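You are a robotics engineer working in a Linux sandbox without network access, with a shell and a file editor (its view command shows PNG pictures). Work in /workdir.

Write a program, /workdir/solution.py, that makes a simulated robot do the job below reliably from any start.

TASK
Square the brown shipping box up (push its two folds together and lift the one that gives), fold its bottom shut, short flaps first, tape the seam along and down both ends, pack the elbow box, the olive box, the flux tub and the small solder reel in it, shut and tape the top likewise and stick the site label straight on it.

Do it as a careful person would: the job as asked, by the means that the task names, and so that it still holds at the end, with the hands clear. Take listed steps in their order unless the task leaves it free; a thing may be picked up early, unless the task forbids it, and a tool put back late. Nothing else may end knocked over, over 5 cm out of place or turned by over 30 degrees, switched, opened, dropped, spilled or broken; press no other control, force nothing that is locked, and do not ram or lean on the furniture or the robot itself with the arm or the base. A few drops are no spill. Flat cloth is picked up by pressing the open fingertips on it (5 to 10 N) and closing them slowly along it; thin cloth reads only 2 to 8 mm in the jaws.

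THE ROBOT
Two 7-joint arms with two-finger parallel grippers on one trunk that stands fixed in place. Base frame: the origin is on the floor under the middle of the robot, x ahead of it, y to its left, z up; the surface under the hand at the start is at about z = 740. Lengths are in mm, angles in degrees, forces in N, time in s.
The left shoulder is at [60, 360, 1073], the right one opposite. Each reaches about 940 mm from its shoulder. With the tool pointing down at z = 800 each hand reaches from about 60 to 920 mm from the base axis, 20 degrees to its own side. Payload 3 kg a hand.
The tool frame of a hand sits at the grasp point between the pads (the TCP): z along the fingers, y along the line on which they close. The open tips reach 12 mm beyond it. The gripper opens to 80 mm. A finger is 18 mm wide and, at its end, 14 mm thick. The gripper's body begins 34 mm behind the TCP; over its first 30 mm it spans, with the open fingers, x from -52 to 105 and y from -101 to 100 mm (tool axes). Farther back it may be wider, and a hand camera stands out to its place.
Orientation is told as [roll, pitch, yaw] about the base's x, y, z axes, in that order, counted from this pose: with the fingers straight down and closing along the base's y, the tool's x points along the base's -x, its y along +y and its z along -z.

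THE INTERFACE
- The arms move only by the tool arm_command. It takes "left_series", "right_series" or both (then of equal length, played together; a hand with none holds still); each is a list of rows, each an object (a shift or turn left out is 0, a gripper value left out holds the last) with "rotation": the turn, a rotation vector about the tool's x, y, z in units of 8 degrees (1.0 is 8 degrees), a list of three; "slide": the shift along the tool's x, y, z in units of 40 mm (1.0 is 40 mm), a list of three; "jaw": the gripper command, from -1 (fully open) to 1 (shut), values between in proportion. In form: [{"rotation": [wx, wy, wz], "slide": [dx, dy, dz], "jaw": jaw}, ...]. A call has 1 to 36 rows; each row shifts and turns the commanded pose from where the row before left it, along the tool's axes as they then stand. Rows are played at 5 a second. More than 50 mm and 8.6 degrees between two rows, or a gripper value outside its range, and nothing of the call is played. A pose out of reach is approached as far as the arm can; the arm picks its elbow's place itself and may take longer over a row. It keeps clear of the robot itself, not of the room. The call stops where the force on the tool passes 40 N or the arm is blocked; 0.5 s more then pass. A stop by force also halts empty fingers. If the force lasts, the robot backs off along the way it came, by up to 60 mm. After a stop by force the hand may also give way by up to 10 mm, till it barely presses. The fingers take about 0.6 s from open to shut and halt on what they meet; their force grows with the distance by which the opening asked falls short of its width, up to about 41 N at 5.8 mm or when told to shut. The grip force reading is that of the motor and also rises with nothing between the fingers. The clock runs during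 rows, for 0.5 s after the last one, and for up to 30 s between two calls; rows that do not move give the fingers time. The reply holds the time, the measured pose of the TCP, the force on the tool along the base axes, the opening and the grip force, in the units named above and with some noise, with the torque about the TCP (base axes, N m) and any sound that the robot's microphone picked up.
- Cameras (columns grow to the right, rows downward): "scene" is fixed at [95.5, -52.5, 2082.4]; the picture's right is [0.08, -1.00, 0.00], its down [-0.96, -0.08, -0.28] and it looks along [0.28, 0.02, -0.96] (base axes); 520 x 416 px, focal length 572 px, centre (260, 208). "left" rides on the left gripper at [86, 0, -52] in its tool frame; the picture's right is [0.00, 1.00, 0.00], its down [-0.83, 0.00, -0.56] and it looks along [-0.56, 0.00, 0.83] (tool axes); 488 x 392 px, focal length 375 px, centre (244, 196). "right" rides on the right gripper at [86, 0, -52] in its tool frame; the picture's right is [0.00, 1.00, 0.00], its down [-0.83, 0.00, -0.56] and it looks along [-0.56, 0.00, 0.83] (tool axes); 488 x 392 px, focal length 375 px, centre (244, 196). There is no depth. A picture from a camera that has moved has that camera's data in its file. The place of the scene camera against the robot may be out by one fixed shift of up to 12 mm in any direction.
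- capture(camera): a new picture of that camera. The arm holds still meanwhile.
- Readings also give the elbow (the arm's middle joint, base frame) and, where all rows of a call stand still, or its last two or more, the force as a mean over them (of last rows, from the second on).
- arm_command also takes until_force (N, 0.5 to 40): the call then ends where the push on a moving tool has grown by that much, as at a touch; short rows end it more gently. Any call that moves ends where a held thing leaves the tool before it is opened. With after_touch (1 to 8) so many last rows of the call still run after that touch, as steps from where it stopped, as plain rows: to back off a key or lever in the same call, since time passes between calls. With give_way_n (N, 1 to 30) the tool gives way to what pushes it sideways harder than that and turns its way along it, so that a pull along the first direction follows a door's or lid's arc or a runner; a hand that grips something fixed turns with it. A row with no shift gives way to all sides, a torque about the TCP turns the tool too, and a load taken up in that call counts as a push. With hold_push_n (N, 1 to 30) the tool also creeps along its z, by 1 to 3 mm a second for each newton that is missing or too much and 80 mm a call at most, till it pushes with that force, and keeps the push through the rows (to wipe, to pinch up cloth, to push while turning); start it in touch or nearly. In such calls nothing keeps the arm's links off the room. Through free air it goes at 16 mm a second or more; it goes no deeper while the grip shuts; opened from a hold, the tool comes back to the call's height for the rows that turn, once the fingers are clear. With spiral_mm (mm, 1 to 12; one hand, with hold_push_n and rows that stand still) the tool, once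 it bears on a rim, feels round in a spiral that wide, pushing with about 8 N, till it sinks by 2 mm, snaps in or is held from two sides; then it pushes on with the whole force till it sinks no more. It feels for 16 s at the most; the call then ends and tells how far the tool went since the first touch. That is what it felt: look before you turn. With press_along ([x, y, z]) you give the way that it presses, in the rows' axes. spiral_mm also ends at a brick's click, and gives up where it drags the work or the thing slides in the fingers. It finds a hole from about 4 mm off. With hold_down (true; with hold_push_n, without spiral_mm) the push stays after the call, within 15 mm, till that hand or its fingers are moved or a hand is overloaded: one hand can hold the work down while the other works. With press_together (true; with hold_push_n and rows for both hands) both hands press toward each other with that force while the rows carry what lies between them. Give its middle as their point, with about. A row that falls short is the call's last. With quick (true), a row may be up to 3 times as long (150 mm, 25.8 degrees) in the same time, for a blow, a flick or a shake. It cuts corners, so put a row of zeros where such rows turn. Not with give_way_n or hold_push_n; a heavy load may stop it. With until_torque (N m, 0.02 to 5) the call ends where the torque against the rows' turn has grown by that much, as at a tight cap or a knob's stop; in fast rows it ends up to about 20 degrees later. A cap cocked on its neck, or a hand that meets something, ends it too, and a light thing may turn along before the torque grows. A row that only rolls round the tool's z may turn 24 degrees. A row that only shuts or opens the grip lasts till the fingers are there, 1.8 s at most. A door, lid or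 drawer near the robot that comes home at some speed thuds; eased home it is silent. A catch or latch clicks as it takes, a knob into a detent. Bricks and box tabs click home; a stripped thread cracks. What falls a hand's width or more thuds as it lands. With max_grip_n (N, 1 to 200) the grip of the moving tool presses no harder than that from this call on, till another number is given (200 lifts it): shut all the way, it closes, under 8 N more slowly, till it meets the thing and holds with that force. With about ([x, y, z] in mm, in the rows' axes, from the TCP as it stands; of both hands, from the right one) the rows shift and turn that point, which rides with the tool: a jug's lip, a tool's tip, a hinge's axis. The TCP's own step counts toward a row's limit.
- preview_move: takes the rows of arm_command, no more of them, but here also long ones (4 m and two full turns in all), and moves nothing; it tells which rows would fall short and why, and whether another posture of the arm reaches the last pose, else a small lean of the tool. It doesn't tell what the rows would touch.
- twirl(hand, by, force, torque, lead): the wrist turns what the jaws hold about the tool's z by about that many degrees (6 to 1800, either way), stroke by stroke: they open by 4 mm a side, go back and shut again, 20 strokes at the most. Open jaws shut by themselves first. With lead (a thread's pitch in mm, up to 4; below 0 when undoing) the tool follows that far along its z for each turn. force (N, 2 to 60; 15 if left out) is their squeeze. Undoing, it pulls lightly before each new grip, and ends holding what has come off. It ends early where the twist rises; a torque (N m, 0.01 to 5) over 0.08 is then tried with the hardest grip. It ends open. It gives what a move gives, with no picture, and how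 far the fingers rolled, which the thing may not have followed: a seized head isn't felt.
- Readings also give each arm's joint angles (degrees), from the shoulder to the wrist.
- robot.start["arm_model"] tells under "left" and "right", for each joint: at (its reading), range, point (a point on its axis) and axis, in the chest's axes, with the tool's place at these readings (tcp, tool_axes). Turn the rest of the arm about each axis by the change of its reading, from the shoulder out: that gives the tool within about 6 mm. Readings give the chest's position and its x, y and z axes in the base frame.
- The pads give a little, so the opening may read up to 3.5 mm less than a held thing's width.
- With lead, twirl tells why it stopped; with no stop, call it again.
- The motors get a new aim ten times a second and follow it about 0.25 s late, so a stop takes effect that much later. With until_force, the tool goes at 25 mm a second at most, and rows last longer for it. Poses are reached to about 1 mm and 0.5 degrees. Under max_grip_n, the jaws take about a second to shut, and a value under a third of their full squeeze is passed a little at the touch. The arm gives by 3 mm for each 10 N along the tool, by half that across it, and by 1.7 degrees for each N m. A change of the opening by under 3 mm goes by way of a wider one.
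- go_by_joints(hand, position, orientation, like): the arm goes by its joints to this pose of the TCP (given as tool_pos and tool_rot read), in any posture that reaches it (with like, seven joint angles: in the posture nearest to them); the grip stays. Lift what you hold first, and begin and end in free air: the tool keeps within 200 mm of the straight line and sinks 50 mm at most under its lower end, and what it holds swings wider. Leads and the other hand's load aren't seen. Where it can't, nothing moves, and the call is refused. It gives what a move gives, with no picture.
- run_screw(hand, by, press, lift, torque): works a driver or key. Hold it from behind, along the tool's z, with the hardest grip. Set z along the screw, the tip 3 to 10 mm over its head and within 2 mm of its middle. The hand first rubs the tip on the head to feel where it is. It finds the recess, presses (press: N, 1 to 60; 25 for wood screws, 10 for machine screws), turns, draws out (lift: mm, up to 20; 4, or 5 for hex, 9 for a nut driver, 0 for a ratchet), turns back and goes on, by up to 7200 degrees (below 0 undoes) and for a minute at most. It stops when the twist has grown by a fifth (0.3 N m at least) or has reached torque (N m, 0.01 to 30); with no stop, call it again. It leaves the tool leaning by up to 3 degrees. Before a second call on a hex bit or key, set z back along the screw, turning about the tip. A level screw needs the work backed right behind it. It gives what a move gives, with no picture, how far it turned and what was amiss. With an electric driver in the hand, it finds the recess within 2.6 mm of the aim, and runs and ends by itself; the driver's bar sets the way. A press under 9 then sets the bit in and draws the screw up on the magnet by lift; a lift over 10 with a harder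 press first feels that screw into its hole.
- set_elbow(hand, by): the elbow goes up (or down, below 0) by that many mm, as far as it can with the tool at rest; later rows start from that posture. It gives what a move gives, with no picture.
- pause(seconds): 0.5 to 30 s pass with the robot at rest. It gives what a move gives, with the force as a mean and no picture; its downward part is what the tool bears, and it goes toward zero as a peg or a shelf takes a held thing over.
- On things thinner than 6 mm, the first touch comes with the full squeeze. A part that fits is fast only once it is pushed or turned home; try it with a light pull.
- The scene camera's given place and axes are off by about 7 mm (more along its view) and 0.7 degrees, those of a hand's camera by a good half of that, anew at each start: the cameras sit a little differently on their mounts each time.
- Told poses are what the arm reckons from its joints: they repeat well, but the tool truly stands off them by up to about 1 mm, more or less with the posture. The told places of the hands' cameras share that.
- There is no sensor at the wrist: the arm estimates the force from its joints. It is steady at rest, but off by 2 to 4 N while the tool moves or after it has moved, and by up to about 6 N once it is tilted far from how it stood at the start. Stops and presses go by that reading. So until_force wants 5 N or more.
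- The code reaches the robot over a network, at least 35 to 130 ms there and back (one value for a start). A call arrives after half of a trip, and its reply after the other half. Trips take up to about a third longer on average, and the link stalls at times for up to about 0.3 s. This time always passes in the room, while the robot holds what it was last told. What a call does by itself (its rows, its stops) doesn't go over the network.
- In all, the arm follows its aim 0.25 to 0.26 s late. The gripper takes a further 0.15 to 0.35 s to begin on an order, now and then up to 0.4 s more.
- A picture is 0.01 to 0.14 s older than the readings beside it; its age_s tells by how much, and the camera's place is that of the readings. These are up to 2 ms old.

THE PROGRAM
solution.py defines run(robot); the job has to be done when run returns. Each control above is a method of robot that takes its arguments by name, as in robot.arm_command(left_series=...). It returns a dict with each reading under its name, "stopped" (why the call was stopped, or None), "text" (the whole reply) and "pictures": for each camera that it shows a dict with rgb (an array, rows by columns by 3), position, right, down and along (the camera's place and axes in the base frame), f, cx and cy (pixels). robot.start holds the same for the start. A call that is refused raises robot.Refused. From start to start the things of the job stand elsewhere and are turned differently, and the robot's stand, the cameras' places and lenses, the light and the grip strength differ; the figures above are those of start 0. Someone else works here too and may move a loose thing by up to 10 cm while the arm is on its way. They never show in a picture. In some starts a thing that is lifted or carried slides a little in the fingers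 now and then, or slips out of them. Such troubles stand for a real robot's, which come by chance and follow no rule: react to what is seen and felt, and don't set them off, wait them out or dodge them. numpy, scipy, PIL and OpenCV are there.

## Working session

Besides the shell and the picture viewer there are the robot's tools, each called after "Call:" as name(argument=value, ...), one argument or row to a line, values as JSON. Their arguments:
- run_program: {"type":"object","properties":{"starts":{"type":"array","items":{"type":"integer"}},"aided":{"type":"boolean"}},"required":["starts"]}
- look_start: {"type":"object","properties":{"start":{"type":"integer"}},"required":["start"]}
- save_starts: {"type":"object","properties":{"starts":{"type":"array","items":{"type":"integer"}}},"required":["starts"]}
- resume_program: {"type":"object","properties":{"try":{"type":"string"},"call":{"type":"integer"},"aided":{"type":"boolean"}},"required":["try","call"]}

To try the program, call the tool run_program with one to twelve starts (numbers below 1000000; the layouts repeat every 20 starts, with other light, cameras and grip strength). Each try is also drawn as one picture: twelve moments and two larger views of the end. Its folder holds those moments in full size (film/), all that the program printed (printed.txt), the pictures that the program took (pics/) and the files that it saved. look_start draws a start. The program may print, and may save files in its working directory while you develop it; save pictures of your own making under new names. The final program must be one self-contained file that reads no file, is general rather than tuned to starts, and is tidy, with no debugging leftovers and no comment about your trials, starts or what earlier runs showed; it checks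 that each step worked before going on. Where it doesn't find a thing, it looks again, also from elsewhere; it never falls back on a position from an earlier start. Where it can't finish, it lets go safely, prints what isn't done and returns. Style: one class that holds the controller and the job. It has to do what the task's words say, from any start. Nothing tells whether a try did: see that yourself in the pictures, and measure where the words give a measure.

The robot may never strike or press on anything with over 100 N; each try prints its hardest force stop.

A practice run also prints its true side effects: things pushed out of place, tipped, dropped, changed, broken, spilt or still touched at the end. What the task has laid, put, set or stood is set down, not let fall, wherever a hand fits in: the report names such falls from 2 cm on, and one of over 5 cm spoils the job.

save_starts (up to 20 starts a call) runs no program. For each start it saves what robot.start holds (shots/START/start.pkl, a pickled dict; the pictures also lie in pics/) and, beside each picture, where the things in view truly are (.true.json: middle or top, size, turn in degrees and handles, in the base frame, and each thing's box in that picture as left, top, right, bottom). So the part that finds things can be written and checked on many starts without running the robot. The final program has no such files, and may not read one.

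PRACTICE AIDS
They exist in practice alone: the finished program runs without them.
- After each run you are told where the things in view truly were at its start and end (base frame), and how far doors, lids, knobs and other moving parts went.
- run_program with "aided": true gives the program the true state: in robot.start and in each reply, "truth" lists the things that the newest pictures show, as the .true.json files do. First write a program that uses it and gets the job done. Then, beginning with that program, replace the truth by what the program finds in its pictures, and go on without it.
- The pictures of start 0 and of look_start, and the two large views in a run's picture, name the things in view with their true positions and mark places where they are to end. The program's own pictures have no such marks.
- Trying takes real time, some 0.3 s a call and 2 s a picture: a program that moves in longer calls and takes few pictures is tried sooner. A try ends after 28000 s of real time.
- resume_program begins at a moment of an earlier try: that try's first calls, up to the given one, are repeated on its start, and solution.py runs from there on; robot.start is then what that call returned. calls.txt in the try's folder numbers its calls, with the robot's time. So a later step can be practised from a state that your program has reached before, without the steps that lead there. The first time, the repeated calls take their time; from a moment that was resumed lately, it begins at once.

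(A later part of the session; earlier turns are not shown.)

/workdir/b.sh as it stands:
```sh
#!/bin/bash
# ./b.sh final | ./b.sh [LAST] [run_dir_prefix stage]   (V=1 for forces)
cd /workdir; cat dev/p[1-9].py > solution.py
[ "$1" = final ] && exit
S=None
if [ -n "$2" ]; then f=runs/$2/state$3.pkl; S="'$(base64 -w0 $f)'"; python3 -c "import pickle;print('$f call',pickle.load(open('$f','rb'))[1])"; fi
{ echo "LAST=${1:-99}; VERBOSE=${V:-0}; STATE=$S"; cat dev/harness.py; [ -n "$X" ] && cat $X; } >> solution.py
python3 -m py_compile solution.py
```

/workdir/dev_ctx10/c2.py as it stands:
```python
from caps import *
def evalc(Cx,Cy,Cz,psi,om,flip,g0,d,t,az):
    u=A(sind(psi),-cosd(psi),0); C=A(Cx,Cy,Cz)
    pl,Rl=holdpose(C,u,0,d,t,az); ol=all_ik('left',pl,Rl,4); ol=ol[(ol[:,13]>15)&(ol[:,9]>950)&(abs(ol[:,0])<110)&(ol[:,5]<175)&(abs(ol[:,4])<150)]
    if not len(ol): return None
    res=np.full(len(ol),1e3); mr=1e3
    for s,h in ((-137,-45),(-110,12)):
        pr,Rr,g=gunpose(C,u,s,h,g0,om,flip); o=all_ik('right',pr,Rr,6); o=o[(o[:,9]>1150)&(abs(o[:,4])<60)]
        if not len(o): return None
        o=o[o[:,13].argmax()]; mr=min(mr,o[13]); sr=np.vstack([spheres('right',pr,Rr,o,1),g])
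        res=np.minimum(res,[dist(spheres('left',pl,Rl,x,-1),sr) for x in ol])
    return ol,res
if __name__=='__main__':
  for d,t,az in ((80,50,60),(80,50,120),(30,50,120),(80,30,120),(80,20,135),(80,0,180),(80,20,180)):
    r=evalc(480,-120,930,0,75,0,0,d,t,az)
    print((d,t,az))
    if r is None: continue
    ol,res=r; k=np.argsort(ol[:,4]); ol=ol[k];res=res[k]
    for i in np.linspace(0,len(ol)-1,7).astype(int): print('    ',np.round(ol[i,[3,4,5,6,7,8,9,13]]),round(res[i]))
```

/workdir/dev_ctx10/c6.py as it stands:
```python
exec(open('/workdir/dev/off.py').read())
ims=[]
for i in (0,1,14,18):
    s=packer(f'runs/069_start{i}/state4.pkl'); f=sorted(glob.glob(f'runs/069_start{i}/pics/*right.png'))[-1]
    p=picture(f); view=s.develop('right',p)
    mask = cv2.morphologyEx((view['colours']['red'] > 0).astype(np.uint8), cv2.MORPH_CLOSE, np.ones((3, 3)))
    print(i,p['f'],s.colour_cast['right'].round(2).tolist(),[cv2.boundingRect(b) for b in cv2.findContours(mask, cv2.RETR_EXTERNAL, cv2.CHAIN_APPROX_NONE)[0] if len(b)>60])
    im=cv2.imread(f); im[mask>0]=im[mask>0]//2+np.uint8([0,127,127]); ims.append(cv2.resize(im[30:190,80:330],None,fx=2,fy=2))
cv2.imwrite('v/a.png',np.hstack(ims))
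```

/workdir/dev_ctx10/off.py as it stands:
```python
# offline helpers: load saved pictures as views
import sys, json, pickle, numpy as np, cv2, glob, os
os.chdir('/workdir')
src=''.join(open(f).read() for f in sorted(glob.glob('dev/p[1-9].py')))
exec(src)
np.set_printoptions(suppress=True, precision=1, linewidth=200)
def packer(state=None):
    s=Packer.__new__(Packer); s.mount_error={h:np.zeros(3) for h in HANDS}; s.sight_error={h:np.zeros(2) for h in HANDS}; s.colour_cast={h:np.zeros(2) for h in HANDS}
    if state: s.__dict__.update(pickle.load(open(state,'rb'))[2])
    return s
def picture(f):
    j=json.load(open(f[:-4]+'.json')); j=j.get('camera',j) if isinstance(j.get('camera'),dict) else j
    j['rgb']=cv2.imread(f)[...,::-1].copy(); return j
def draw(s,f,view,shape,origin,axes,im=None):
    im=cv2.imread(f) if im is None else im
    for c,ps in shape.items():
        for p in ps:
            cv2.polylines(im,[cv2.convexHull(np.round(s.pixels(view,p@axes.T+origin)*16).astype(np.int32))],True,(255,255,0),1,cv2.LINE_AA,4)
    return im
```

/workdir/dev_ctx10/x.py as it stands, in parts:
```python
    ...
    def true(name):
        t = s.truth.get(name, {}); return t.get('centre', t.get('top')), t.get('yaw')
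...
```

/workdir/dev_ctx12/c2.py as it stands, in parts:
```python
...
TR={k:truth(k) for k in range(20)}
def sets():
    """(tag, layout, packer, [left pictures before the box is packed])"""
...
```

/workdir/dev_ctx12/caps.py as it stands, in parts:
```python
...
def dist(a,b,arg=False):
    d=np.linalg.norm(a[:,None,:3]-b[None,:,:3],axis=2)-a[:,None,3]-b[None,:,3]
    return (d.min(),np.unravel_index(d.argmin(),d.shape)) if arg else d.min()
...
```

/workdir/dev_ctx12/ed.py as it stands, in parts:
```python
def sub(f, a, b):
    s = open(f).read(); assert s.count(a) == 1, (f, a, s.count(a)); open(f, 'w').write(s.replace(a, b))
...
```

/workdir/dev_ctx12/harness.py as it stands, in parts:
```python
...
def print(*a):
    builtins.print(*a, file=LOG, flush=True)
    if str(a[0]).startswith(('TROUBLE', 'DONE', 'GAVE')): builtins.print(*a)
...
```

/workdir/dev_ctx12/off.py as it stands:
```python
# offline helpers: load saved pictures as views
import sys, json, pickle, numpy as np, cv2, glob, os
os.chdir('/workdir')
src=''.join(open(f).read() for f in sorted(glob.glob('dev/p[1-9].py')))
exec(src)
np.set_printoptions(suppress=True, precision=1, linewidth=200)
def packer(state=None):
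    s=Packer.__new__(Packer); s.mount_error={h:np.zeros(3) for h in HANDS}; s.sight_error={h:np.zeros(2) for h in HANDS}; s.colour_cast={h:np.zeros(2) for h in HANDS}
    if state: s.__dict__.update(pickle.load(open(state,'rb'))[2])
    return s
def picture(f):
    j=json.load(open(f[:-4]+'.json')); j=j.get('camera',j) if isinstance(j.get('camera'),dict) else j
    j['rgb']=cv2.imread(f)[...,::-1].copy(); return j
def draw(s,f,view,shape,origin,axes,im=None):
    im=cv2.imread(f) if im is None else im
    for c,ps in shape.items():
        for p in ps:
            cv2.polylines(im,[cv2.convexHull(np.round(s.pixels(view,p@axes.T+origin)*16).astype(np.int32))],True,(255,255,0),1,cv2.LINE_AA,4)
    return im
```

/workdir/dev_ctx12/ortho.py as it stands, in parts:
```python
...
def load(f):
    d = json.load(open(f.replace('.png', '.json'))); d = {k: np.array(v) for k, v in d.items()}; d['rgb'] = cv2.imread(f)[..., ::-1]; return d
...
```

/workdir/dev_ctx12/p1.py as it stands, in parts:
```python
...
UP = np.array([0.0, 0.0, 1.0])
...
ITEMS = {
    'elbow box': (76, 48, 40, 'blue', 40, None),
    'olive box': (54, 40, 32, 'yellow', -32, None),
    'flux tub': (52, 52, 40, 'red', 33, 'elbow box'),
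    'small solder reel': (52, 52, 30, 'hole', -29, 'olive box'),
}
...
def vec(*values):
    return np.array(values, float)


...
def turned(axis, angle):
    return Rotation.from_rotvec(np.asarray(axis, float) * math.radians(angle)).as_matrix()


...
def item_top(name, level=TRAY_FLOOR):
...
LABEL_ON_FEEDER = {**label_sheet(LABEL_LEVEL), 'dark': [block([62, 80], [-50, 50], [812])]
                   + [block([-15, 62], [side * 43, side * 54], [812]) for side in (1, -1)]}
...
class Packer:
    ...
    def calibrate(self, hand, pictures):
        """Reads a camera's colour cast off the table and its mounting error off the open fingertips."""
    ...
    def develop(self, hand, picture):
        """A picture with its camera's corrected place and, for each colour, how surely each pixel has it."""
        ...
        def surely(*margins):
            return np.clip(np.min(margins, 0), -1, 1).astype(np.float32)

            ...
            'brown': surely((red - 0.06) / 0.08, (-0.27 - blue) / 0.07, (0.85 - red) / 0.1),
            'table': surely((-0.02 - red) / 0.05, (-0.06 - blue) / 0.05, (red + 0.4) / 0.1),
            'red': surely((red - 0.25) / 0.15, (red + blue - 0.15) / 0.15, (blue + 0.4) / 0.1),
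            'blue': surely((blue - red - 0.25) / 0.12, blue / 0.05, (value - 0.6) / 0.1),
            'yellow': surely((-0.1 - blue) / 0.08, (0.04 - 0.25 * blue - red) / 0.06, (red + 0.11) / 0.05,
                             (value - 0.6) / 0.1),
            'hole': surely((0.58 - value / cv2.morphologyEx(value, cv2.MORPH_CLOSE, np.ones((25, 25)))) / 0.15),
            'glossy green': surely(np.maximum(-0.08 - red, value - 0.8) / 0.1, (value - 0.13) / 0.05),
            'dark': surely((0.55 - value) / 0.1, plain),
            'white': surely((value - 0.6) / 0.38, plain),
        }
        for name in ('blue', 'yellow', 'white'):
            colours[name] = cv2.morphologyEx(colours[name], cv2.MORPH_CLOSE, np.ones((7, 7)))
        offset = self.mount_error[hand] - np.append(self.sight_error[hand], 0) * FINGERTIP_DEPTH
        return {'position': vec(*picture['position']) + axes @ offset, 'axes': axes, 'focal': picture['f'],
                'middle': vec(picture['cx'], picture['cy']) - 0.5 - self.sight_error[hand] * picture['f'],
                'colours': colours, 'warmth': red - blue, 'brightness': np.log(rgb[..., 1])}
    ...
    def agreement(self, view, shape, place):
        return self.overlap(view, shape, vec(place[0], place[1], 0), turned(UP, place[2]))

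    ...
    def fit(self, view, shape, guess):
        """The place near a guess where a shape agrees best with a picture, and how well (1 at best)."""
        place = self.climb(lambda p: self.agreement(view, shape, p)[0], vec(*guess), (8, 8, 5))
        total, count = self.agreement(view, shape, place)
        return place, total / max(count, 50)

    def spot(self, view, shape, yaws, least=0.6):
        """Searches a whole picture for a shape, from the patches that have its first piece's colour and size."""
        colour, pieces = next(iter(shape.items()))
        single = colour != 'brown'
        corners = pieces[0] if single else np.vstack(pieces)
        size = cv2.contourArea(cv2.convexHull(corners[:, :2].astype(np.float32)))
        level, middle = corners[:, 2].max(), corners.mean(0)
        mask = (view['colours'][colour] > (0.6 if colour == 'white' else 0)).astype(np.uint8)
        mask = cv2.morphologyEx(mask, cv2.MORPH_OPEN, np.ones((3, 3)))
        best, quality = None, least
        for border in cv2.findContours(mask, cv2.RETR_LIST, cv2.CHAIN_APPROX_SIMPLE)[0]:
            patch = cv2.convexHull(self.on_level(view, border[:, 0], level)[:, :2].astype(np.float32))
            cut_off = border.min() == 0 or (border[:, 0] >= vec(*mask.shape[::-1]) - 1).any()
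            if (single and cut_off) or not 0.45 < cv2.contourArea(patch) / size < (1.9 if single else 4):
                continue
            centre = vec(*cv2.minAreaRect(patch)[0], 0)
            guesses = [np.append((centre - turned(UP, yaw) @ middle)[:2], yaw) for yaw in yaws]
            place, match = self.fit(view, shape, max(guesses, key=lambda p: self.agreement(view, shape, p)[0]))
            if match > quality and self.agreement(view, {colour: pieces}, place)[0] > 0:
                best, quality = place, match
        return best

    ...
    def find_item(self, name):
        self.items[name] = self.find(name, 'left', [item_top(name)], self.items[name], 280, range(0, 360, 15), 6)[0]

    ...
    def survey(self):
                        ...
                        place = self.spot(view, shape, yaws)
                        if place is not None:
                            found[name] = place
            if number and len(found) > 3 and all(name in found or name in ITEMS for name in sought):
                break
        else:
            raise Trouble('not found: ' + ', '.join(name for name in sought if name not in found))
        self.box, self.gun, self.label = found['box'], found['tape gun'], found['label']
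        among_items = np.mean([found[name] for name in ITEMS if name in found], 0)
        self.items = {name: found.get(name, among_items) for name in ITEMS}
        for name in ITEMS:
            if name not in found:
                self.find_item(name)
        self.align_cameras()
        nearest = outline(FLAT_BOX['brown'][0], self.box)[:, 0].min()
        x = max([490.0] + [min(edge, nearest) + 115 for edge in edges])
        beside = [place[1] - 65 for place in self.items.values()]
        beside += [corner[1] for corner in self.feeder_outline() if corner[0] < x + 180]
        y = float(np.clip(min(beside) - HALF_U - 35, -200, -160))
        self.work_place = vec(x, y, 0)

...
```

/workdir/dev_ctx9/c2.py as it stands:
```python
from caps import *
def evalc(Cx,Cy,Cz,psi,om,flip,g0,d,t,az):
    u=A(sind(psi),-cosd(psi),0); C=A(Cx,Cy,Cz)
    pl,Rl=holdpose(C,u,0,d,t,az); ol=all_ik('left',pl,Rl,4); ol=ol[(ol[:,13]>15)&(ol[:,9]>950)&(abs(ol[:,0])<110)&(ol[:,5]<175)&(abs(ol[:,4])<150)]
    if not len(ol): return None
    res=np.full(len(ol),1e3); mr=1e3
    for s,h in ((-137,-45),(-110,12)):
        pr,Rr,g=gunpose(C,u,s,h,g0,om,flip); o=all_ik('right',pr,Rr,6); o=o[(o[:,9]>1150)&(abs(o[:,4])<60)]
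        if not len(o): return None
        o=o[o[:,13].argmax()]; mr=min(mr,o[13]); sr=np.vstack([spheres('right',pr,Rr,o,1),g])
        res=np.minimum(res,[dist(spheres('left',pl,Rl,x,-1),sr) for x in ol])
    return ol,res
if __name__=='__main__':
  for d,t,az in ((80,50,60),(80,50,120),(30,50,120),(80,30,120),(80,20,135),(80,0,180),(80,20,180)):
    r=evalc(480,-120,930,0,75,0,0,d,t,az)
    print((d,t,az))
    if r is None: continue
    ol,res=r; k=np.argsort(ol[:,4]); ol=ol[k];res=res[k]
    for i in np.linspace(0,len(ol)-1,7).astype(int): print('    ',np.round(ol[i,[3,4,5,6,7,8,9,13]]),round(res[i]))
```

```bash
cd /workdir && cat > dev/c8.py <<'E'
exec(open('dev/off.py').read())
s=packer(); d='runs/108_start148/pics/'
pics=[picture(d+'000_left.png')]; ims=[]
for f in ('002_left.png','006_left.png'):
    pics.append(picture(d+f)); s.calibrate('left',pics); view=s.develop('left',pics[-1])
    place=s.spot(view,LABEL_ON_FEEDER,range(-40,41,10)); print(f,place)
    im=cv2.imread(d+f)
    if place is not None:
        print([ (k, np.divide(*s.agreement(view,{k:v},place))) for k,v in LABEL_ON_FEEDER.items()])
        im=draw(s,d+f,view,LABEL_ON_FEEDER,vec(*place[:2],0),turned(UP,place[2]))
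    q,m=s.fit(view,LABEL_ON_FEEDER,vec(627,162,-13.7)); print(q,m,[ (k, np.divide(*s.agreement(view,{k:v},q))) for k,v in LABEL_ON_FEEDER.items()])
    ims.append(im)
cv2.imwrite('v/a.png',np.hstack(ims))
E
python3 dev/c8.py; sed -n 1,40p dev/c2.py; cat dev/c5.py
```

```text
002_left.png [751.3  45.5   1.8]
[('white', np.float64(0.8186880682026907)), ('dark', np.float64(-0.44003456725914475))]
[627.3 163.4 -13.3] 0.5688214079051779 [('white', np.float64(0.9727288860501687)), ('dark', np.float64(-0.4552448973031397))]
006_left.png [627.2 162.4 -13.8]
[('white', np.float64(0.9753170692860781)), ('dark', np.float64(0.6408706282935291))]
[627.3 162.1 -14.1] 0.8798496621491575 [('white', np.float64(0.9727924313752684)), ('dark', np.float64(0.6434104724069419))]
exec(open('dev/off.py').read())
def truth(layout):
    T={}
    for c in ('scene','left','right'):
        for d in glob.glob('shots/*'):
            if int(d[6:])%20==layout:
                for t in json.load(open(f'{d}/pics/000_{c}.true.json'))['things']: T.setdefault(t['name'],t)
    return T
TR={k:truth(k) for k in range(20)}
def sets():
    """(tag, layout, packer, [left pictures before the box is packed])"""
    seen=set()
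    for d in sorted(glob.glob('runs/0[6-9]?_start*')+glob.glob('runs/1??_start*'))[::-1]:
        n=int(d.split('start')[1]); fs=sorted(glob.glob(d+'/pics/*_left.png'))
        if n in seen or len(fs)<3 or not fs[1].endswith('002_left.png'): continue
        seen.add(n); s=packer(); s.calibrate('left',[picture(f) for f in fs[:2]]); s.calibrate('left',[picture(f) for f in fs[:3]])
        yield str(n), n%20, s, fs
    for d in sorted(glob.glob('shots/3??')):
        f=d+'/pics/000_left.png'; s=packer(); s.calibrate('left',[picture(f)]); yield d[6:], int(d[6:])%20, s, [f]
def tops(name):
    for tag,lay,s,fs in sets():
        t=TR[lay][name]; c=vec(*t['centre']); c[2]=t['foot_top_z'][1]
        for f in fs:
            p=picture(f); view=s.develop('left',p); px=s.pixels(view,c); d=np.linalg.norm(view['position']-c); m=375*40/d
            if m<px[0]<488-m and m<px[1]<300: yield tag,f,s,p,view,c,t['yaw'],d
if __name__=='__main__':
    name=sys.argv[1]; tiles=[]; E=[]
    for tag,f,s,p,view,c,yaw,d in tops(name):
        place=s.spot(view,item_top(name),range(0,360,15))
        ok=place is not None and math.dist(place[:2],c[:2])<14
        g=np.stack(np.meshgrid(np.arange(-45,45),np.arange(-45,45)),-1).reshape(-1,2)
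        pts=c+np.column_stack([g,np.zeros(len(g))])@turned(UP,yaw).T; px=s.pixels(view,pts).reshape(90,90,2).astype(np.float32)
        im=cv2.remap(p['rgb'][...,::-1].copy(),px[...,0],px[...,1],cv2.INTER_LINEAR)
        mask=cv2.remap(view['colours'][ITEMS[name][3]],px[...,0],px[...,1],cv2.INTER_LINEAR)
        c_=im[30:60,25:65].astype(float)
        if c_.std((0,1)).max()<12 and np.ptp(c_.mean((0,1)))<50: continue
        if ok: E.append(np.append(place[:2]-c[:2],wrap(place[2]-yaw,180)))
        if not ok or len(sys.argv)>2:
            im=np.vstack([im,cv2.cvtColor(((mask+1)*127).astype(np.uint8),cv2.COLOR_GRAY2BGR)])
            cv2.putText(im,f'{tag} {f[-12:-9]} {d:.0f}'+'!'*(place is not None),(0,100),0,0.33,(0,255,255)); tiles.append(im)
exec(open('dev/c2.py').read().split("if __name__")[0])
name=sys.argv[1]; tiles=[]; n=0
for tag,lay,s,fs in sets():
    t=TR[lay][name]; c=vec(*t['centre'])
    for f in fs:
        p=picture(f); view=s.develop('left',p); place=s.spot(view,item_top(name),range(0,360,15)); n+=1
        if place is not None and math.dist(place[:2],c[:2])>14:
            px=np.clip(s.pixels(view,vec(place[0],place[1],774)).astype(int),0,(487,391)); im=np.pad(p['rgb'][...,::-1],((45,45),(45,45),(0,0)))[px[1]:px[1]+90,px[0]:px[0]+90].copy()
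            cv2.putText(im,f'{tag} {f[-12:-9]} {s.fit(view,item_top(name),place)[1]:.2f}',(0,10),0,0.33,(0,255,255)); tiles.append(im)
print(len(tiles),n); tiles=tiles or [np.zeros((90,90,3),np.uint8)]; tiles=tiles[:102]; tiles+=[tiles[0]*0]*(-len(tiles)%17)
cv2.imwrite('v/m.png',np.vstack([np.hstack(tiles[i:i+17]) for i in range(0,len(tiles),17)]))
```

```bash
cd /workdir && cat > dev/c9.py <<'E'
exec(open('dev/c2.py').read().split("if __name__")[0])
import multiprocessing as mp
def job(a):
    tag,lay,s,fs=a; out=[]
    for f in fs:
        if int(f[-12:-9])>70: continue
        p=picture(f); view=s.develop('left',p)
        for name,shape,yaws in [('site label',LABEL_ON_FEEDER,range(-40,41,10))]+[(n,item_top(n),range(0,360,15)) for n in ITEMS]:
            c=vec(*TR[lay][name]['centre']); place=s.spot(view,shape,yaws)
            if place is None: continue
            ag=[s.agreement(view,{k:v},place) for k,v in shape.items()]
            out.append((name,tag,f[-12:-9],math.dist(place[:2],c[:2])<16,[round(t/max(n,1),2) for t,n in ag],[n for t,n in ag]))
    return out
with mp.Pool(8) as P: R=sum(P.map(job,list(sets())),[])
for name in ['site label',*ITEMS]:
    g=[r for r in R if r[0]==name and r[3]]; b=[r for r in R if r[0]==name and not r[3]]
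    print(name,len(g),len(b),np.percentile([r[4] for r in g],[0,1,5,50],0).round(2).tolist())
    print('  worst good',sorted(g,key=lambda r:min(r[4]))[:4]); print('  bad',b[:8])
E
nproc; time python3 dev/c9.py
```

```text
2
site label 294 2 [[0.71, 0.02], [0.78, 0.22], [0.91, 0.44], [0.97, 0.97]]
  worst good [('site label', '148', '068', True, [0.97, 0.02], [4008, 1574]), ('site label', '107', '002', True, [0.98, 0.03], [3806, 1533]), ('site label', '144', '025', True, [0.91, 0.15], [7873, 3609]), ('site label', '101', '024', True, [0.98, 0.22], [6111, 2375])]
  bad [('site label', '148', '002', False, [0.84, -0.39], [3103, 615]), ('site label', '107', '023', False, [0.78, 0.52], [8359, 3998])]
elbow box 181 1 [[0.57, 0.78], [0.82, 0.82], [0.95, 0.85], [0.98, 0.94]]
  worst good [('elbow box', '148', '002', True, [0.57, 0.98], [959, 1108]), ('elbow box', '113', '002', True, [0.75, 0.99], [1072, 1220]), ('elbow box', '109', '023', True, [0.98, 0.78], [1213, 1245]), ('elbow box', '147', '002', True, [0.99, 0.8], [1114, 1224])]
  bad [('elbow box', '352', '000', False, [0.98, 0.65], [2915, 2799])]
olive box 165 23 [[0.24, 0.55], [0.63, 0.68], [0.86, 0.83], [0.99, 0.93]]
  worst good [('olive box', '148', '068', True, [0.24, 0.99], [635, 774]), ('olive box', '134', '028', True, [0.77, 0.55], [613, 642]), ('olive box', '101', '002', True, [0.61, 0.99], [510, 585]), ('olive box', '109', '023', True, [0.98, 0.64], [560, 568])]
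  bad [('olive box', '157', '000', False, [0.68, 0.68], [698, 824]), ('olive box', '149', '006', False, [0.5, 0.96], [441, 497]), ('olive box', '148', '002', False, [0.91, 0.64], [762, 859]), ('olive box', '148', '025', False, [0.91, 0.52], [1115, 1191]), ('olive box', '148', '029', False, [0.93, 0.52], [1144, 1298]), ('olive box', '148', '034', False, [0.74, 0.61], [1156, 1256]), ('olive box', '148', '038', False, [0.92, 0.51], [1190, 1244]), ('olive box', '148', '043', False, [0.85, 0.47], [1188, 1259])]
flux tub 192 0 [[0.67], [0.67], [0.76], [0.99]]
  worst good [('flux tub', '122', '006', True, [0.67], [1544]), ('flux tub', '102', '002', True, [0.67], [1263]), ('flux tub', '19', '002', True, [0.67], [1358]), ('flux tub', '130', '006', True, [0.69], [1550])]
  bad []
small solder reel 176 15 [[0.26, 0.63], [0.44, 0.74], [0.5, 0.86], [0.77, 1.0]]
  worst good [('small solder reel', '19', '006', True, [0.26, 1.0], [93, 239]), ('small solder reel', '19', '002', True, [0.36, 1.0], [82, 209]), ('small solder reel', '139', '006', True, [0.46, 0.95], [93, 240]), ('small solder reel', '119', '002', True, [0.46, 1.0], [81, 213])]
  bad [('small solder reel', '148', '020', False, [0.41, 0.74], [69, 185]), ('small solder reel', '148', '025', False, [0.45, 0.77], [68, 182]), ('small solder reel', '148', '029', False, [0.53, 0.72], [72, 188]), ('small solder reel', '148', '034', False, [0.36, 0.77], [71, 188]), ('small solder reel', '148', '038', False, [0.36, 0.77], [74, 189]), ('small solder reel', '148', '043', False, [0.42, 0.72], [71, 191]), ('small solder reel', '148', '045', False, [0.39, 0.74], [54, 156]), ('small solder reel', '148', '050', False, [0.43, 0.73], [59, 162])]
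real	2m15.810s
user	4m14.274s
sys	0m2.939s
```

```bash
cd /workdir && sed -i 's/\[n for t,n in ag\]))/place.round()[:2].tolist()))/; s/print(.  worst good.*$/print("  range",np.min([r[5] for r in g],0),np.max([r[5] for r in g],0)); print("  bad",[(r[1],r[2],r[5]) for r in b])/' dev/c9.py && python3 dev/c9.py; python3 - <<'E'
import json,glob
for n in range(300,320):
    T={t['name']:t for t in json.load(open(f'/workdir/shots/{n}/pics/000_scene.true.json'))['things']}
    if n==300: print(list(T))
    for k,t in T.items():
        if 'card' in k or 'board' in k or 'instruc' in k or 'guide' in k: print(n%20,k,t.get('centre'),t.get('size'),t.get('yaw'))
E
```

```text
site label 294 2 [[0.71, 0.02], [0.78, 0.22], [0.91, 0.44], [0.97, 0.97]]
  range [585.  20.] [768. 225.]
  bad [('148', '002', [754.0, 46.0]), ('107', '023', [657.0, 98.0])]
elbow box 181 1 [[0.57, 0.78], [0.82, 0.82], [0.95, 0.85], [0.98, 0.94]]
  range [335.  69.] [624. 377.]
  bad [('352', '000', [540.0, 332.0])]
olive box 165 23 [[0.24, 0.55], [0.63, 0.68], [0.86, 0.83], [0.99, 0.93]]
  range [327.  48.] [546. 335.]
  bad [('157', '000', [763.0, 441.0]), ('149', '006', [735.0, 7.0]), ('148', '002', [347.0, -4.0]), ('148', '025', [567.0, 28.0]), ('148', '029', [568.0, 27.0]), ('148', '034', [583.0, 28.0]), ('148', '038', [567.0, 27.0]), ('148', '043', [568.0, 28.0]), ('148', '045', [475.0, 19.0]), ('148', '054', [548.0, 28.0]), ('148', '059', [563.0, 30.0]), ('144', '023', [688.0, 346.0]), ('139', '020', [785.0, -22.0]), ('117', '045', [734.0, -27.0]), ('117', '047', [637.0, 100.0]), ('119', '006', [889.0, 387.0]), ('116', '018', [856.0, -64.0]), ('116', '021', [854.0, -58.0]), ('14', '006', [527.0, 512.0]), ('11', '006', [449.0, 530.0]), ('18', '000', [525.0, 514.0]), ('319', '000', [815.0, 391.0]), ('332',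 '000', [547.0, 462.0])]
flux tub 192 0 [[0.67], [0.67], [0.76], [0.99]]
  range [344.  59.] [635. 313.]
  bad []
small solder reel 176 15 [[0.26, 0.63], [0.44, 0.74], [0.5, 0.86], [0.77, 1.0]]
  range [330.  64.] [534. 360.]
  bad [('148', '020', [923.0, -105.0]), ('148', '025', [924.0, -104.0]), ('148', '029', [930.0, -97.0]), ('148', '034', [928.0, -99.0]), ('148', '038', [928.0, -98.0]), ('148', '043', [929.0, -99.0]), ('148', '045', [939.0, -87.0]), ('148', '050', [925.0, -88.0]), ('148', '059', [921.0, -112.0]), ('145', '000', [989.0, -75.0]), ('144', '023', [751.0, 157.0]), ('138', '021', [975.0, 64.0]), ('134', '025', [562.0, 159.0]), ('130', '018', [648.0, 163.0]), ('111', '024', [581.0, 136.0])]
['elbow box', 'brown shipping box inside', 'olive box', 'flux tub', 'small solder reel', 'site label', 'brown shipping box back top flap', 'order tray', 'label feeder', 'brown shipping box back wall', 'brown shipping box front top flap', 'brown shipping box left top flap', 'shipping box leaflet', 'brown shipping box left wall', 'brown shipping box back bottom flap', 'brown shipping box front bottom flap']
```

```bash
cd /workdir && grep -l "left the tool" runs/*/log.txt runs/*/printed.txt runs/*/calls.txt 2>/dev/null | head -30; grep -h -B3 -A3 "left the tool" runs/108_start151/log.txt | cut -c1-220; ls runs | wc -l
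```

```text
runs/086_start0/log.txt
runs/086_start6/log.txt
runs/092_start112/log.txt
runs/096_start112/log.txt
runs/102_start128/log.txt
runs/105_start111/log.txt
runs/108_start151/log.txt
runs/041_start0/printed.txt
runs/086_start0/printed.txt
[271] found tape gun [ 521.9 -510.3    1.3] 0
[272 swing:1418] swing right [-29. -15.  10. 125.   2.  85.  -2.] [  60.  -60.  -70.  138.  -56.   80. -162.]
[274 still_there:1435] still match 0.63 gain 0.16 [ 5.7 -1.2 -0.1]
[277 take_gun:918] STOP stopped in row 13 (right hand): the held thing left the tool; the commanded pose is now the measured one [ 451.3  299.7 1150.5] [ 519.3 -527.4  973.6]
TROUBLE [277] what was held slipped out of the fingers tape_top:1179 tape:1168 take_gun:918
[280 swing:1418] swing left [-16. -32.  21. 136.  11.  74.  -2.] [  3. -30.   5. 136.   2.  73.   6.]
[282 swing:1418] swing right [ 25. -34. -36. 133. -20.  76.  -2.] [ -8. -27. -10. 134.  -5.  72. -16.]
192
```

```bash
cd /workdir && for f in $(grep -l "left the tool" runs/*/log.txt); do echo $f; grep -h -A1 "left the tool" $f | cut -c1-200 | head -4; done
```

```text
runs/086_start0/log.txt
[185 travel:291] STOP stopped in row 7 (left hand): the held thing left the tool; the commanded pose is now the measured one [454.6 306.  972.7] [ 450.1 -501.9 1148.4]
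TROUBLE pack the flux tub stopped in row 7 (left hand): the held thing left the tool; the commanded pose is now the measured one ['<lambda>:1175', 'pack:1089']
runs/086_start6/log.txt
[185 grip:223] STOP stopped in row 1 (left hand): the held thing left the tool; the commanded pose is now the measured one [372.7  72.4 767.6] [ 449.5 -500.  1150.6]
[188 pack:1091] STOP stopped in row 14 (left hand): touch [ 464.  -160.   767.4] [ 449.5 -500.1 1150.6]
--
[197 grip:223] STOP stopped in row 1 (left hand): the held thing left the tool; the commanded pose is now the measured one [462.5  74.6 775. ] [ 449.5 -500.1 1150.6]
runs/092_start112/log.txt
[140 run_tape:1089] STOP stopped in row 1 (right hand): the held thing left the tool; the commanded pose is now the measured one [491.8 -66.2 943.3] [ 457.5 -461.9 1208.9]
TROUBLE [140] what was held slipped out of the fingers tape_bottom:1137 tape:1130 run_tape:1089
runs/096_start112/log.txt
[285 take_gun:899] STOP stopped in row 11 (right hand): the held thing left the tool; the commanded pose is now the measured one [ 450.5  300.5 1149.4] [ 451.3 -546.6  935.1]
TROUBLE [285] what was held slipped out of the fingers tape_top:1146 tape:1135 take_gun:899
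runs/102_start128/log.txt
[190 break_off_taping:1127] STOP stopped in row 14 (right hand): the held thing left the tool; the commanded pose is now the measured one [ 307.  -342.4  983.2] [ 114.1 -509.2 1278.5]
TROUBLE [190] what was held slipped out of the fingers let_go:363 break_off_taping:1127
runs/105_start111/log.txt
[130 travel:314] STOP stopped in row 13 (right hand): the held thing left the tool; the commanded pose is now the measured one [ 379.9 -152.  1001.9] [ 587.2 -528.9 1031.4]
TROUBLE [130] what was held slipped out of the fingers let_go:363 put_gun_back:960 travel:314
runs/108_start151/log.txt
[277 take_gun:918] STOP stopped in row 13 (right hand): the held thing left the tool; the commanded pose is now the measured one [ 451.3  299.7 1150.5] [ 519.3 -527.4  973.6]
TROUBLE [277] what was held slipped out of the fingers tape_top:1179 tape:1168 take_gun:918
```

```bash
cd /workdir && cat dev/ed.py && python3 - <<'E'
exec(open('dev/ed.py').read())
sub(p1,"if match > quality and self.agreement(view, {colour: pieces}, place)[0] > 0:","if match > quality and all(self.agreement(view, dict([part]), place)[0] > 0 for part in shape.items()):")
sub(p1,"'dark': surely((0.55 - value) / 0.1, plain),","'dark': surely((0.62 - value) / 0.1, plain),")
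sub(p1,"""        among_items = np.mean([found[name] for name in ITEMS if name in found], 0)
        self.items = {name: found.get(name, among_items) for name in ITEMS}
        for name in ITEMS:
            if name not in found:
                self.find_item(name)
""","""        among_items = np.median([found[name] for name in ITEMS if name in found], 0)
        for name in ITEMS:
            if name in found and math.dist(found[name][:2], among_items[:2]) < 140:
                self.items[name] = found[name]
            else:
                self.items[name] = among_items
                self.find_item(name)
""")
E
python3 dev/c9.py | grep -v "^  bad \[('157\|^  bad \[('148', '020"; python3 dev/c6.py
```

```text
def sub(f, a, b):
    s = open(f).read(); assert s.count(a) == 1, (f, a, s.count(a)); open(f, 'w').write(s.replace(a, b))
def swap(f, first, after, new):
    s = open(f).read(); a = s.index(first); b = s.index(after, a + 1) if after else len(s); open(f, 'w').write(s[:a] + new + s[b:])
p1, p2, p3, p4, p5, p9 = (f'dev/p{i}.py' for i in (1, 2, 3, 4, 5, 9)); h = 'dev/harness.py'
site label 298 0 [[0.49, 0.26], [0.73, 0.71], [0.91, 0.93], [0.97, 1.0]]
  range [585.  20.] [765. 225.]
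  bad []
elbow box 181 1 [[0.57, 0.78], [0.82, 0.82], [0.95, 0.85], [0.98, 0.94]]
  range [335.  69.] [624. 377.]
  bad [('352', '000', [540.0, 332.0])]
olive box 165 23 [[0.24, 0.55], [0.63, 0.68], [0.86, 0.83], [0.99, 0.93]]
  range [327.  48.] [546. 335.]
flux tub 192 0 [[0.67], [0.67], [0.76], [0.99]]
  range [344.  59.] [635. 313.]
  bad []
small solder reel 176 15 [[0.26, 0.63], [0.44, 0.74], [0.5, 0.86], [0.77, 1.0]]
  range [330.  64.] [534. 360.]
2 259 [0.85, 0.94, 0.96, 0.98, 0.99] [-0.1 -0.2  0.1] [2.1 1.7 0.5]
```

```bash
cd /workdir && ./b.sh
```

```text
(no output)
```

Call:
run_program(
  starts=[0,112,151,158,159,160,161,162,163,164,165,166],
)

```text
start 0: the program ran to its end; ended at 933 s after 368 calls; force stops 0; side effects: none; picture: runs/109_start0/film.png
truly, at the start (base frame, mm): elbow box middle [354.0, 299.0, 764.0], turned 6.0 degrees; brown shipping box inside top [384.0, -153.0, 828.0], turned -73.0 degrees; olive box middle [461.0, 220.0, 760.0], turned 6.0 degrees; flux tub middle [454.0, 310.0, 764.0], turned 6.0 degrees; small solder reel middle [359.0, 209.0, 759.0], turned 6.0 degrees; site label middle [590.0, 61.0, 815.0], turned -108.0 degrees; brown shipping box front top flap middle [517.0, -112.0, 742.0], turned to 0.0 degrees (shut 90.0, open 0.0); brown shipping box left top flap middle [503.0, -80.0, 749.0], turned to 0.0 degrees (shut 90.0, open 0.0); brown shipping box back top flap middle [567.0, -275.0, 752.0], turned to 0.0 degrees (shut 90.0, open 0.0); brown shipping box left wall middle [417.0, -106.0, 749.0], turned to 2.0 degrees (shut 90.0, open 0.0); label feeder middle [615.0, 53.0, 777.0], turned -108.0 degrees; brown shipping box back wall middle [477.0, -302.0, 752.0], turned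 to 178.0 degrees (shut 90.0, open 0.0); order tray middle [404.0, 259.0, 746.0], turned 6.0 degrees; shipping box leaflet middle [854.0, -196.0, 873.0], turned -93.0 degrees; brown shipping box left bottom flap middle [331.0, -133.0, 749.0], turned to 0.0 degrees (shut 90.0, open 0.0); brown shipping box front bottom flap middle [337.0, -167.0, 742.0], turned to 0.0 degrees (shut 90.0, open 0.0)
truly, at the end (base frame, mm): brown shipping box middle [580.0, -182.0, 792.0], turned -90.0 degrees; site label middle [454.0, -180.0, 845.0], turned 180.0 degrees; brown shipping box right top flap middle [494.0, -259.0, 839.0], turned to 90.0 degrees (shut 90.0, open 0.0); red tape gun middle [533.0, -549.0, 769.0], turned -9.0 degrees; brown shipping box right wall middle [493.0, -303.0, 792.0], turned to 90.8 degrees (shut 90.0, open 0.0); order tray middle [404.0, 259.0, 746.0], turned 6.0 degrees; brown shipping box back top flap middle [449.0, -179.0, 843.0], turned to 90.3 degrees (shut 90.0, open 0.0)
truly, parts that move: brown shipping box front top flap turns from 90 (shut) to 0 (open) degrees: 0 at the start, -43 to 90.3 on the way, 90.2 at the end; brown shipping box left top flap turns from 90 (shut) to 0 (open) degrees: 0 at the start, 0 to 151.7 on the way, 92 at the end; brown shipping box back top flap turns from 90 (shut) to 0 (open) degrees: 0 at the start, -41.9 to 90.4 on the way, 90.3 at the end; brown shipping box left wall turns from 90 (shut) to 0 (open) degrees: 2 at the start, 2 to 130.7 on the way, 90.8 at the end; brown shipping box back wall turns from 90 (shut) to 0 (open) degrees: 178 at the start, 49.3 to 178 on the way, 89.2 at the end; brown shipping box left bottom flap turns from 90 (shut) to 0 (open) degrees: 0 at the start, 0 to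 148.2 on the way, 89.7 at the end; brown shipping box front bottom flap turns from 90 (shut) to 0 (open) degrees: 0 at the start, 0 to 90.3 on the way, 90 at the end; brown shipping box back bottom flap turns from 90 (shut) to 0 (open) degrees: 0 at the start, 0 to 90.3 on the way, 90 at the end
TROUBLE [40] the left hand found no way: it found no way there; nothing moved square_up:744 go_home:354 unwind:349 swing:1420 swing:331
DONE

start 112: the program ran to its end; ended at 996 s after 401 calls; force stops 0; side effects: none; picture: runs/109_start112/film.png
truly, at the start (base frame, mm): elbow box middle [516.0, 337.0, 764.0], turned -102.0 degrees; brown shipping box inside top [423.0, -89.0, 828.0], turned -102.0 degrees; olive box middle [408.0, 260.0, 760.0], turned -102.0 degrees; flux tub middle [496.0, 239.0, 764.0], turned -102.0 degrees; small solder reel middle [429.0, 360.0, 759.0], turned -102.0 degrees; site label middle [675.0, 148.0, 815.0], turned -63.0 degrees; brown shipping box left top flap middle [562.0, -82.0, 749.0], turned to 0.0 degrees (shut 90.0, open 0.0); brown shipping box left wall middle [474.0, -64.0, 749.0], turned to 2.0 degrees (shut 90.0, open 0.0); brown shipping box front top flap middle [558.0, -117.0, 742.0], turned to 0.0 degrees (shut 90.0, open 0.0); brown shipping box left bottom flap middle [386.0, -45.0, 749.0], turned to 0.0 degrees (shut 90.0, open 0.0); brown shipping box front bottom flap middle [375.0, -79.0, 742.0], turned to 0.0 degrees (shut 90.0, open 0.0); brown shipping box back top flap middle [523.0, -284.0, 752.0], turned to 0.0 degrees (shut 90.0, open 0.0); brown shipping box back wall middle [431.0, -264.0, 752.0], turned to 178.0 degrees (shut 90.0, open 0.0); order tray middle [463.0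, 302.0, 746.0], turned -102.0 degrees; brown shipping box back bottom flap middle [340.0, -245.0, 752.0], turned to 0.0 degrees (shut 90.0, open 0.0); label feeder middle [698.0, 159.0, 777.0], turned -63.0 degrees
truly, at the end (base frame, mm): brown shipping box middle [578.0, -160.0, 792.0], turned -90.0 degrees; site label middle [448.0, -160.0, 845.0], turned 180.0 degrees; red tape gun middle [492.0, -499.0, 769.0], turned 26.0 degrees; brown shipping box right top flap middle [491.0, -240.0, 839.0], turned to 89.9 degrees (shut 90.0, open 0.0); order tray middle [463.0, 302.0, 746.0], turned -102.0 degrees; brown shipping box right wall middle [491.0, -283.0, 792.0], turned to 88.9 degrees (shut 90.0, open 0.0)
truly, parts that move: brown shipping box left top flap turns from 90 (shut) to 0 (open) degrees: 0 at the start, 0 to 150.3 on the way, 91.1 at the end; brown shipping box left wall turns from 90 (shut) to 0 (open) degrees: 2 at the start, 2 to 130 on the way, 88.9 at the end; brown shipping box front top flap turns from 90 (shut) to 0 (open) degrees: 0 at the start, -43 to 90.3 on the way, 90.1 at the end; brown shipping box left bottom flap turns from 90 (shut) to 0 (open) degrees: 0 at the start, -0.1 to 147.1 on the way, 89.7 at the end; brown shipping box front bottom flap turns from 90 (shut) to 0 (open) degrees: 0 at the start, 0 to 90.3 on the way, 90 at the end; brown shipping box back top flap turns from 90 (shut) to 0 (open) degrees: 0 at the start, -42.1 to 90.3 on the way, 90.2 at the end; brown shipping box back wall turns from 90 (shut) to 0 (open) degrees: 178 at the start, 50 to 178 on the way, 91.1 at the end; brown shipping box back bottom flap turns from 90 (shut) to 0 (open) degrees: 0 at the start, 0 to 90.3 on the way, 90 at the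 end
TROUBLE [232] what was held slipped out of the fingers pack:1265 travel:314
DONE

start 151: the program ran to its end; ended at 960 s after 434 calls; force stops 0; side effects: none; picture: runs/109_start151/film.png
truly, at the start (base frame, mm): elbow box middle [444.0, 267.0, 764.0], turned -168.0 degrees; brown shipping box inside top [425.0, -90.0, 828.0], turned -86.0 degrees; olive box middle [330.0, 334.0, 760.0], turned -168.0 degrees; flux tub middle [346.0, 246.0, 764.0], turned -168.0 degrees; small solder reel middle [429.0, 356.0, 759.0], turned -168.0 degrees; site label middle [614.0, 183.0, 815.0], turned -96.0 degrees; brown shipping box left top flap middle [556.0, -44.0, 749.0], turned to 0.0 degrees (shut 90.0, open 0.0); brown shipping box front top flap middle [563.0, -79.0, 742.0], turned to 0.0 degrees (shut 90.0, open 0.0); brown shipping box left wall middle [466.0, -51.0, 749.0], turned to 2.0 degrees (shut 90.0, open 0.0); shipping box leaflet middle [800.0, -133.0, 873.0], turned -96.0 degrees; brown shipping box back top flap middle [576.0, -248.0, 752.0], turned to 0.0 degrees (shut 90.0, open 0.0); brown shipping box back wall middle [482.0, -255.0, 752.0], turned to 178.0 degrees (shut 90.0, open 0.0); brown shipping box left bottom flap middle [377.0, -58.0, 749.0], turned to 0.0 degrees (shut 90.0, open 0.0); brown shipping box front bottom flap middle [375.0, -93.0, 742.0], turned to 0.0 degrees (shut 90.0, open 0.0); brown shipping box back bottom flap middle [389.0, -263.0, 752.0], turned to 0.0 degrees (shut 90.0, open 0.0); label feeder middle [639.0, 180.0, 777.0], turned -96.0 degrees
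truly, at the end (base frame, mm): brown shipping box middle [575.0, -160.0, 792.0], turned -90.0 degrees; elbow box middle [529.0, -159.0, 764.0], turned 179.0 degrees; flux tub middle [520.0, -159.0, 804.0], turned -92.0 degrees; small solder reel middle [458.0, -157.0, 790.0], turned 86.0 degrees; site label middle [614.0, 183.0, 815.0], turned -96.0 degrees; red tape gun middle [582.0, -378.0, 789.0], turned -150.0 degrees; brown shipping box right top flap middle [488.0, -238.0, 841.0], turned to 87.7 degrees (shut 90.0, open 0.0); order tray middle [390.0, 301.0, 746.0], turned -168.0 degrees; brown shipping box right wall middle [487.0, -281.0, 792.0], turned to 90.3 degrees (shut 90.0, open 0.0); label feeder middle [639.0, 180.0, 777.0], turned -96.0 degrees; brown shipping box back top flap middle [435.0, -159.0, 870.0], turned to 51.3 degrees (shut 90.0, open 0.0)
truly, parts that move: brown shipping box left top flap turns from 90 (shut) to 0 (open) degrees: 0 at the start, 0 to 150.4 on the way, 91.3 at the end; brown shipping box front top flap turns from 90 (shut) to 0 (open) degrees: 0 at the start, -43.3 to 88.7 on the way, 52.1 at the end; brown shipping box left wall turns from 90 (shut) to 0 (open) degrees: 2 at the start, 2 to 130.8 on the way, 90.3 at the end; brown shipping box back top flap turns from 90 (shut) to 0 (open) degrees: 0 at the start, -42.9 to 87.5 on the way, 51.3 at the end; brown shipping box back wall turns from 90 (shut) to 0 (open) degrees: 178 at the start, 49.2 to 178 on the way, 89.7 at the end; brown shipping box left bottom flap turns from 90 (shut) to 0 (open) degrees: 0 at the start, 0 to 150.3 on the way, 89.8 at the end; brown shipping box front bottom flap turns from 90 (shut) to 0 (open) degrees: 0 at the start, 0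 to 90.4 on the way, 90.1 at the end; brown shipping box back bottom flap turns from 90 (shut) to 0 (open) degrees: 0 at the start, 0 to 90.3 on the way, 90 at the end
TROUBLE [124] the tape does not stick tape_bottom:1178 tape:1171 run_tape:1121 start_tape:1072
TROUBLE [346] what was held slipped out of the fingers tape_top:1181 tape:1171 run_tape:1117
TROUBLE [375] the tape gun was not found tape_top:1181 tape:1170 take_gun:913 ready_gun:892 find_gun:562 find:1425 find:542
TROUBLE [402] the tape gun was not found tape_top:1181 tape:1170 take_gun:913 ready_gun:892 find_gun:562 find:1425 find:542
TROUBLE [429] the tape gun was not found tape_top:1181 tape:1170 take_gun:913 ready_gun:892 find_gun:562 find:1425 find:542
GAVE UP tape its top

start 158: the program ran to its end; ended at 861 s after 398 calls; force stops 0; side effects: none; picture: runs/109_start158/film.png
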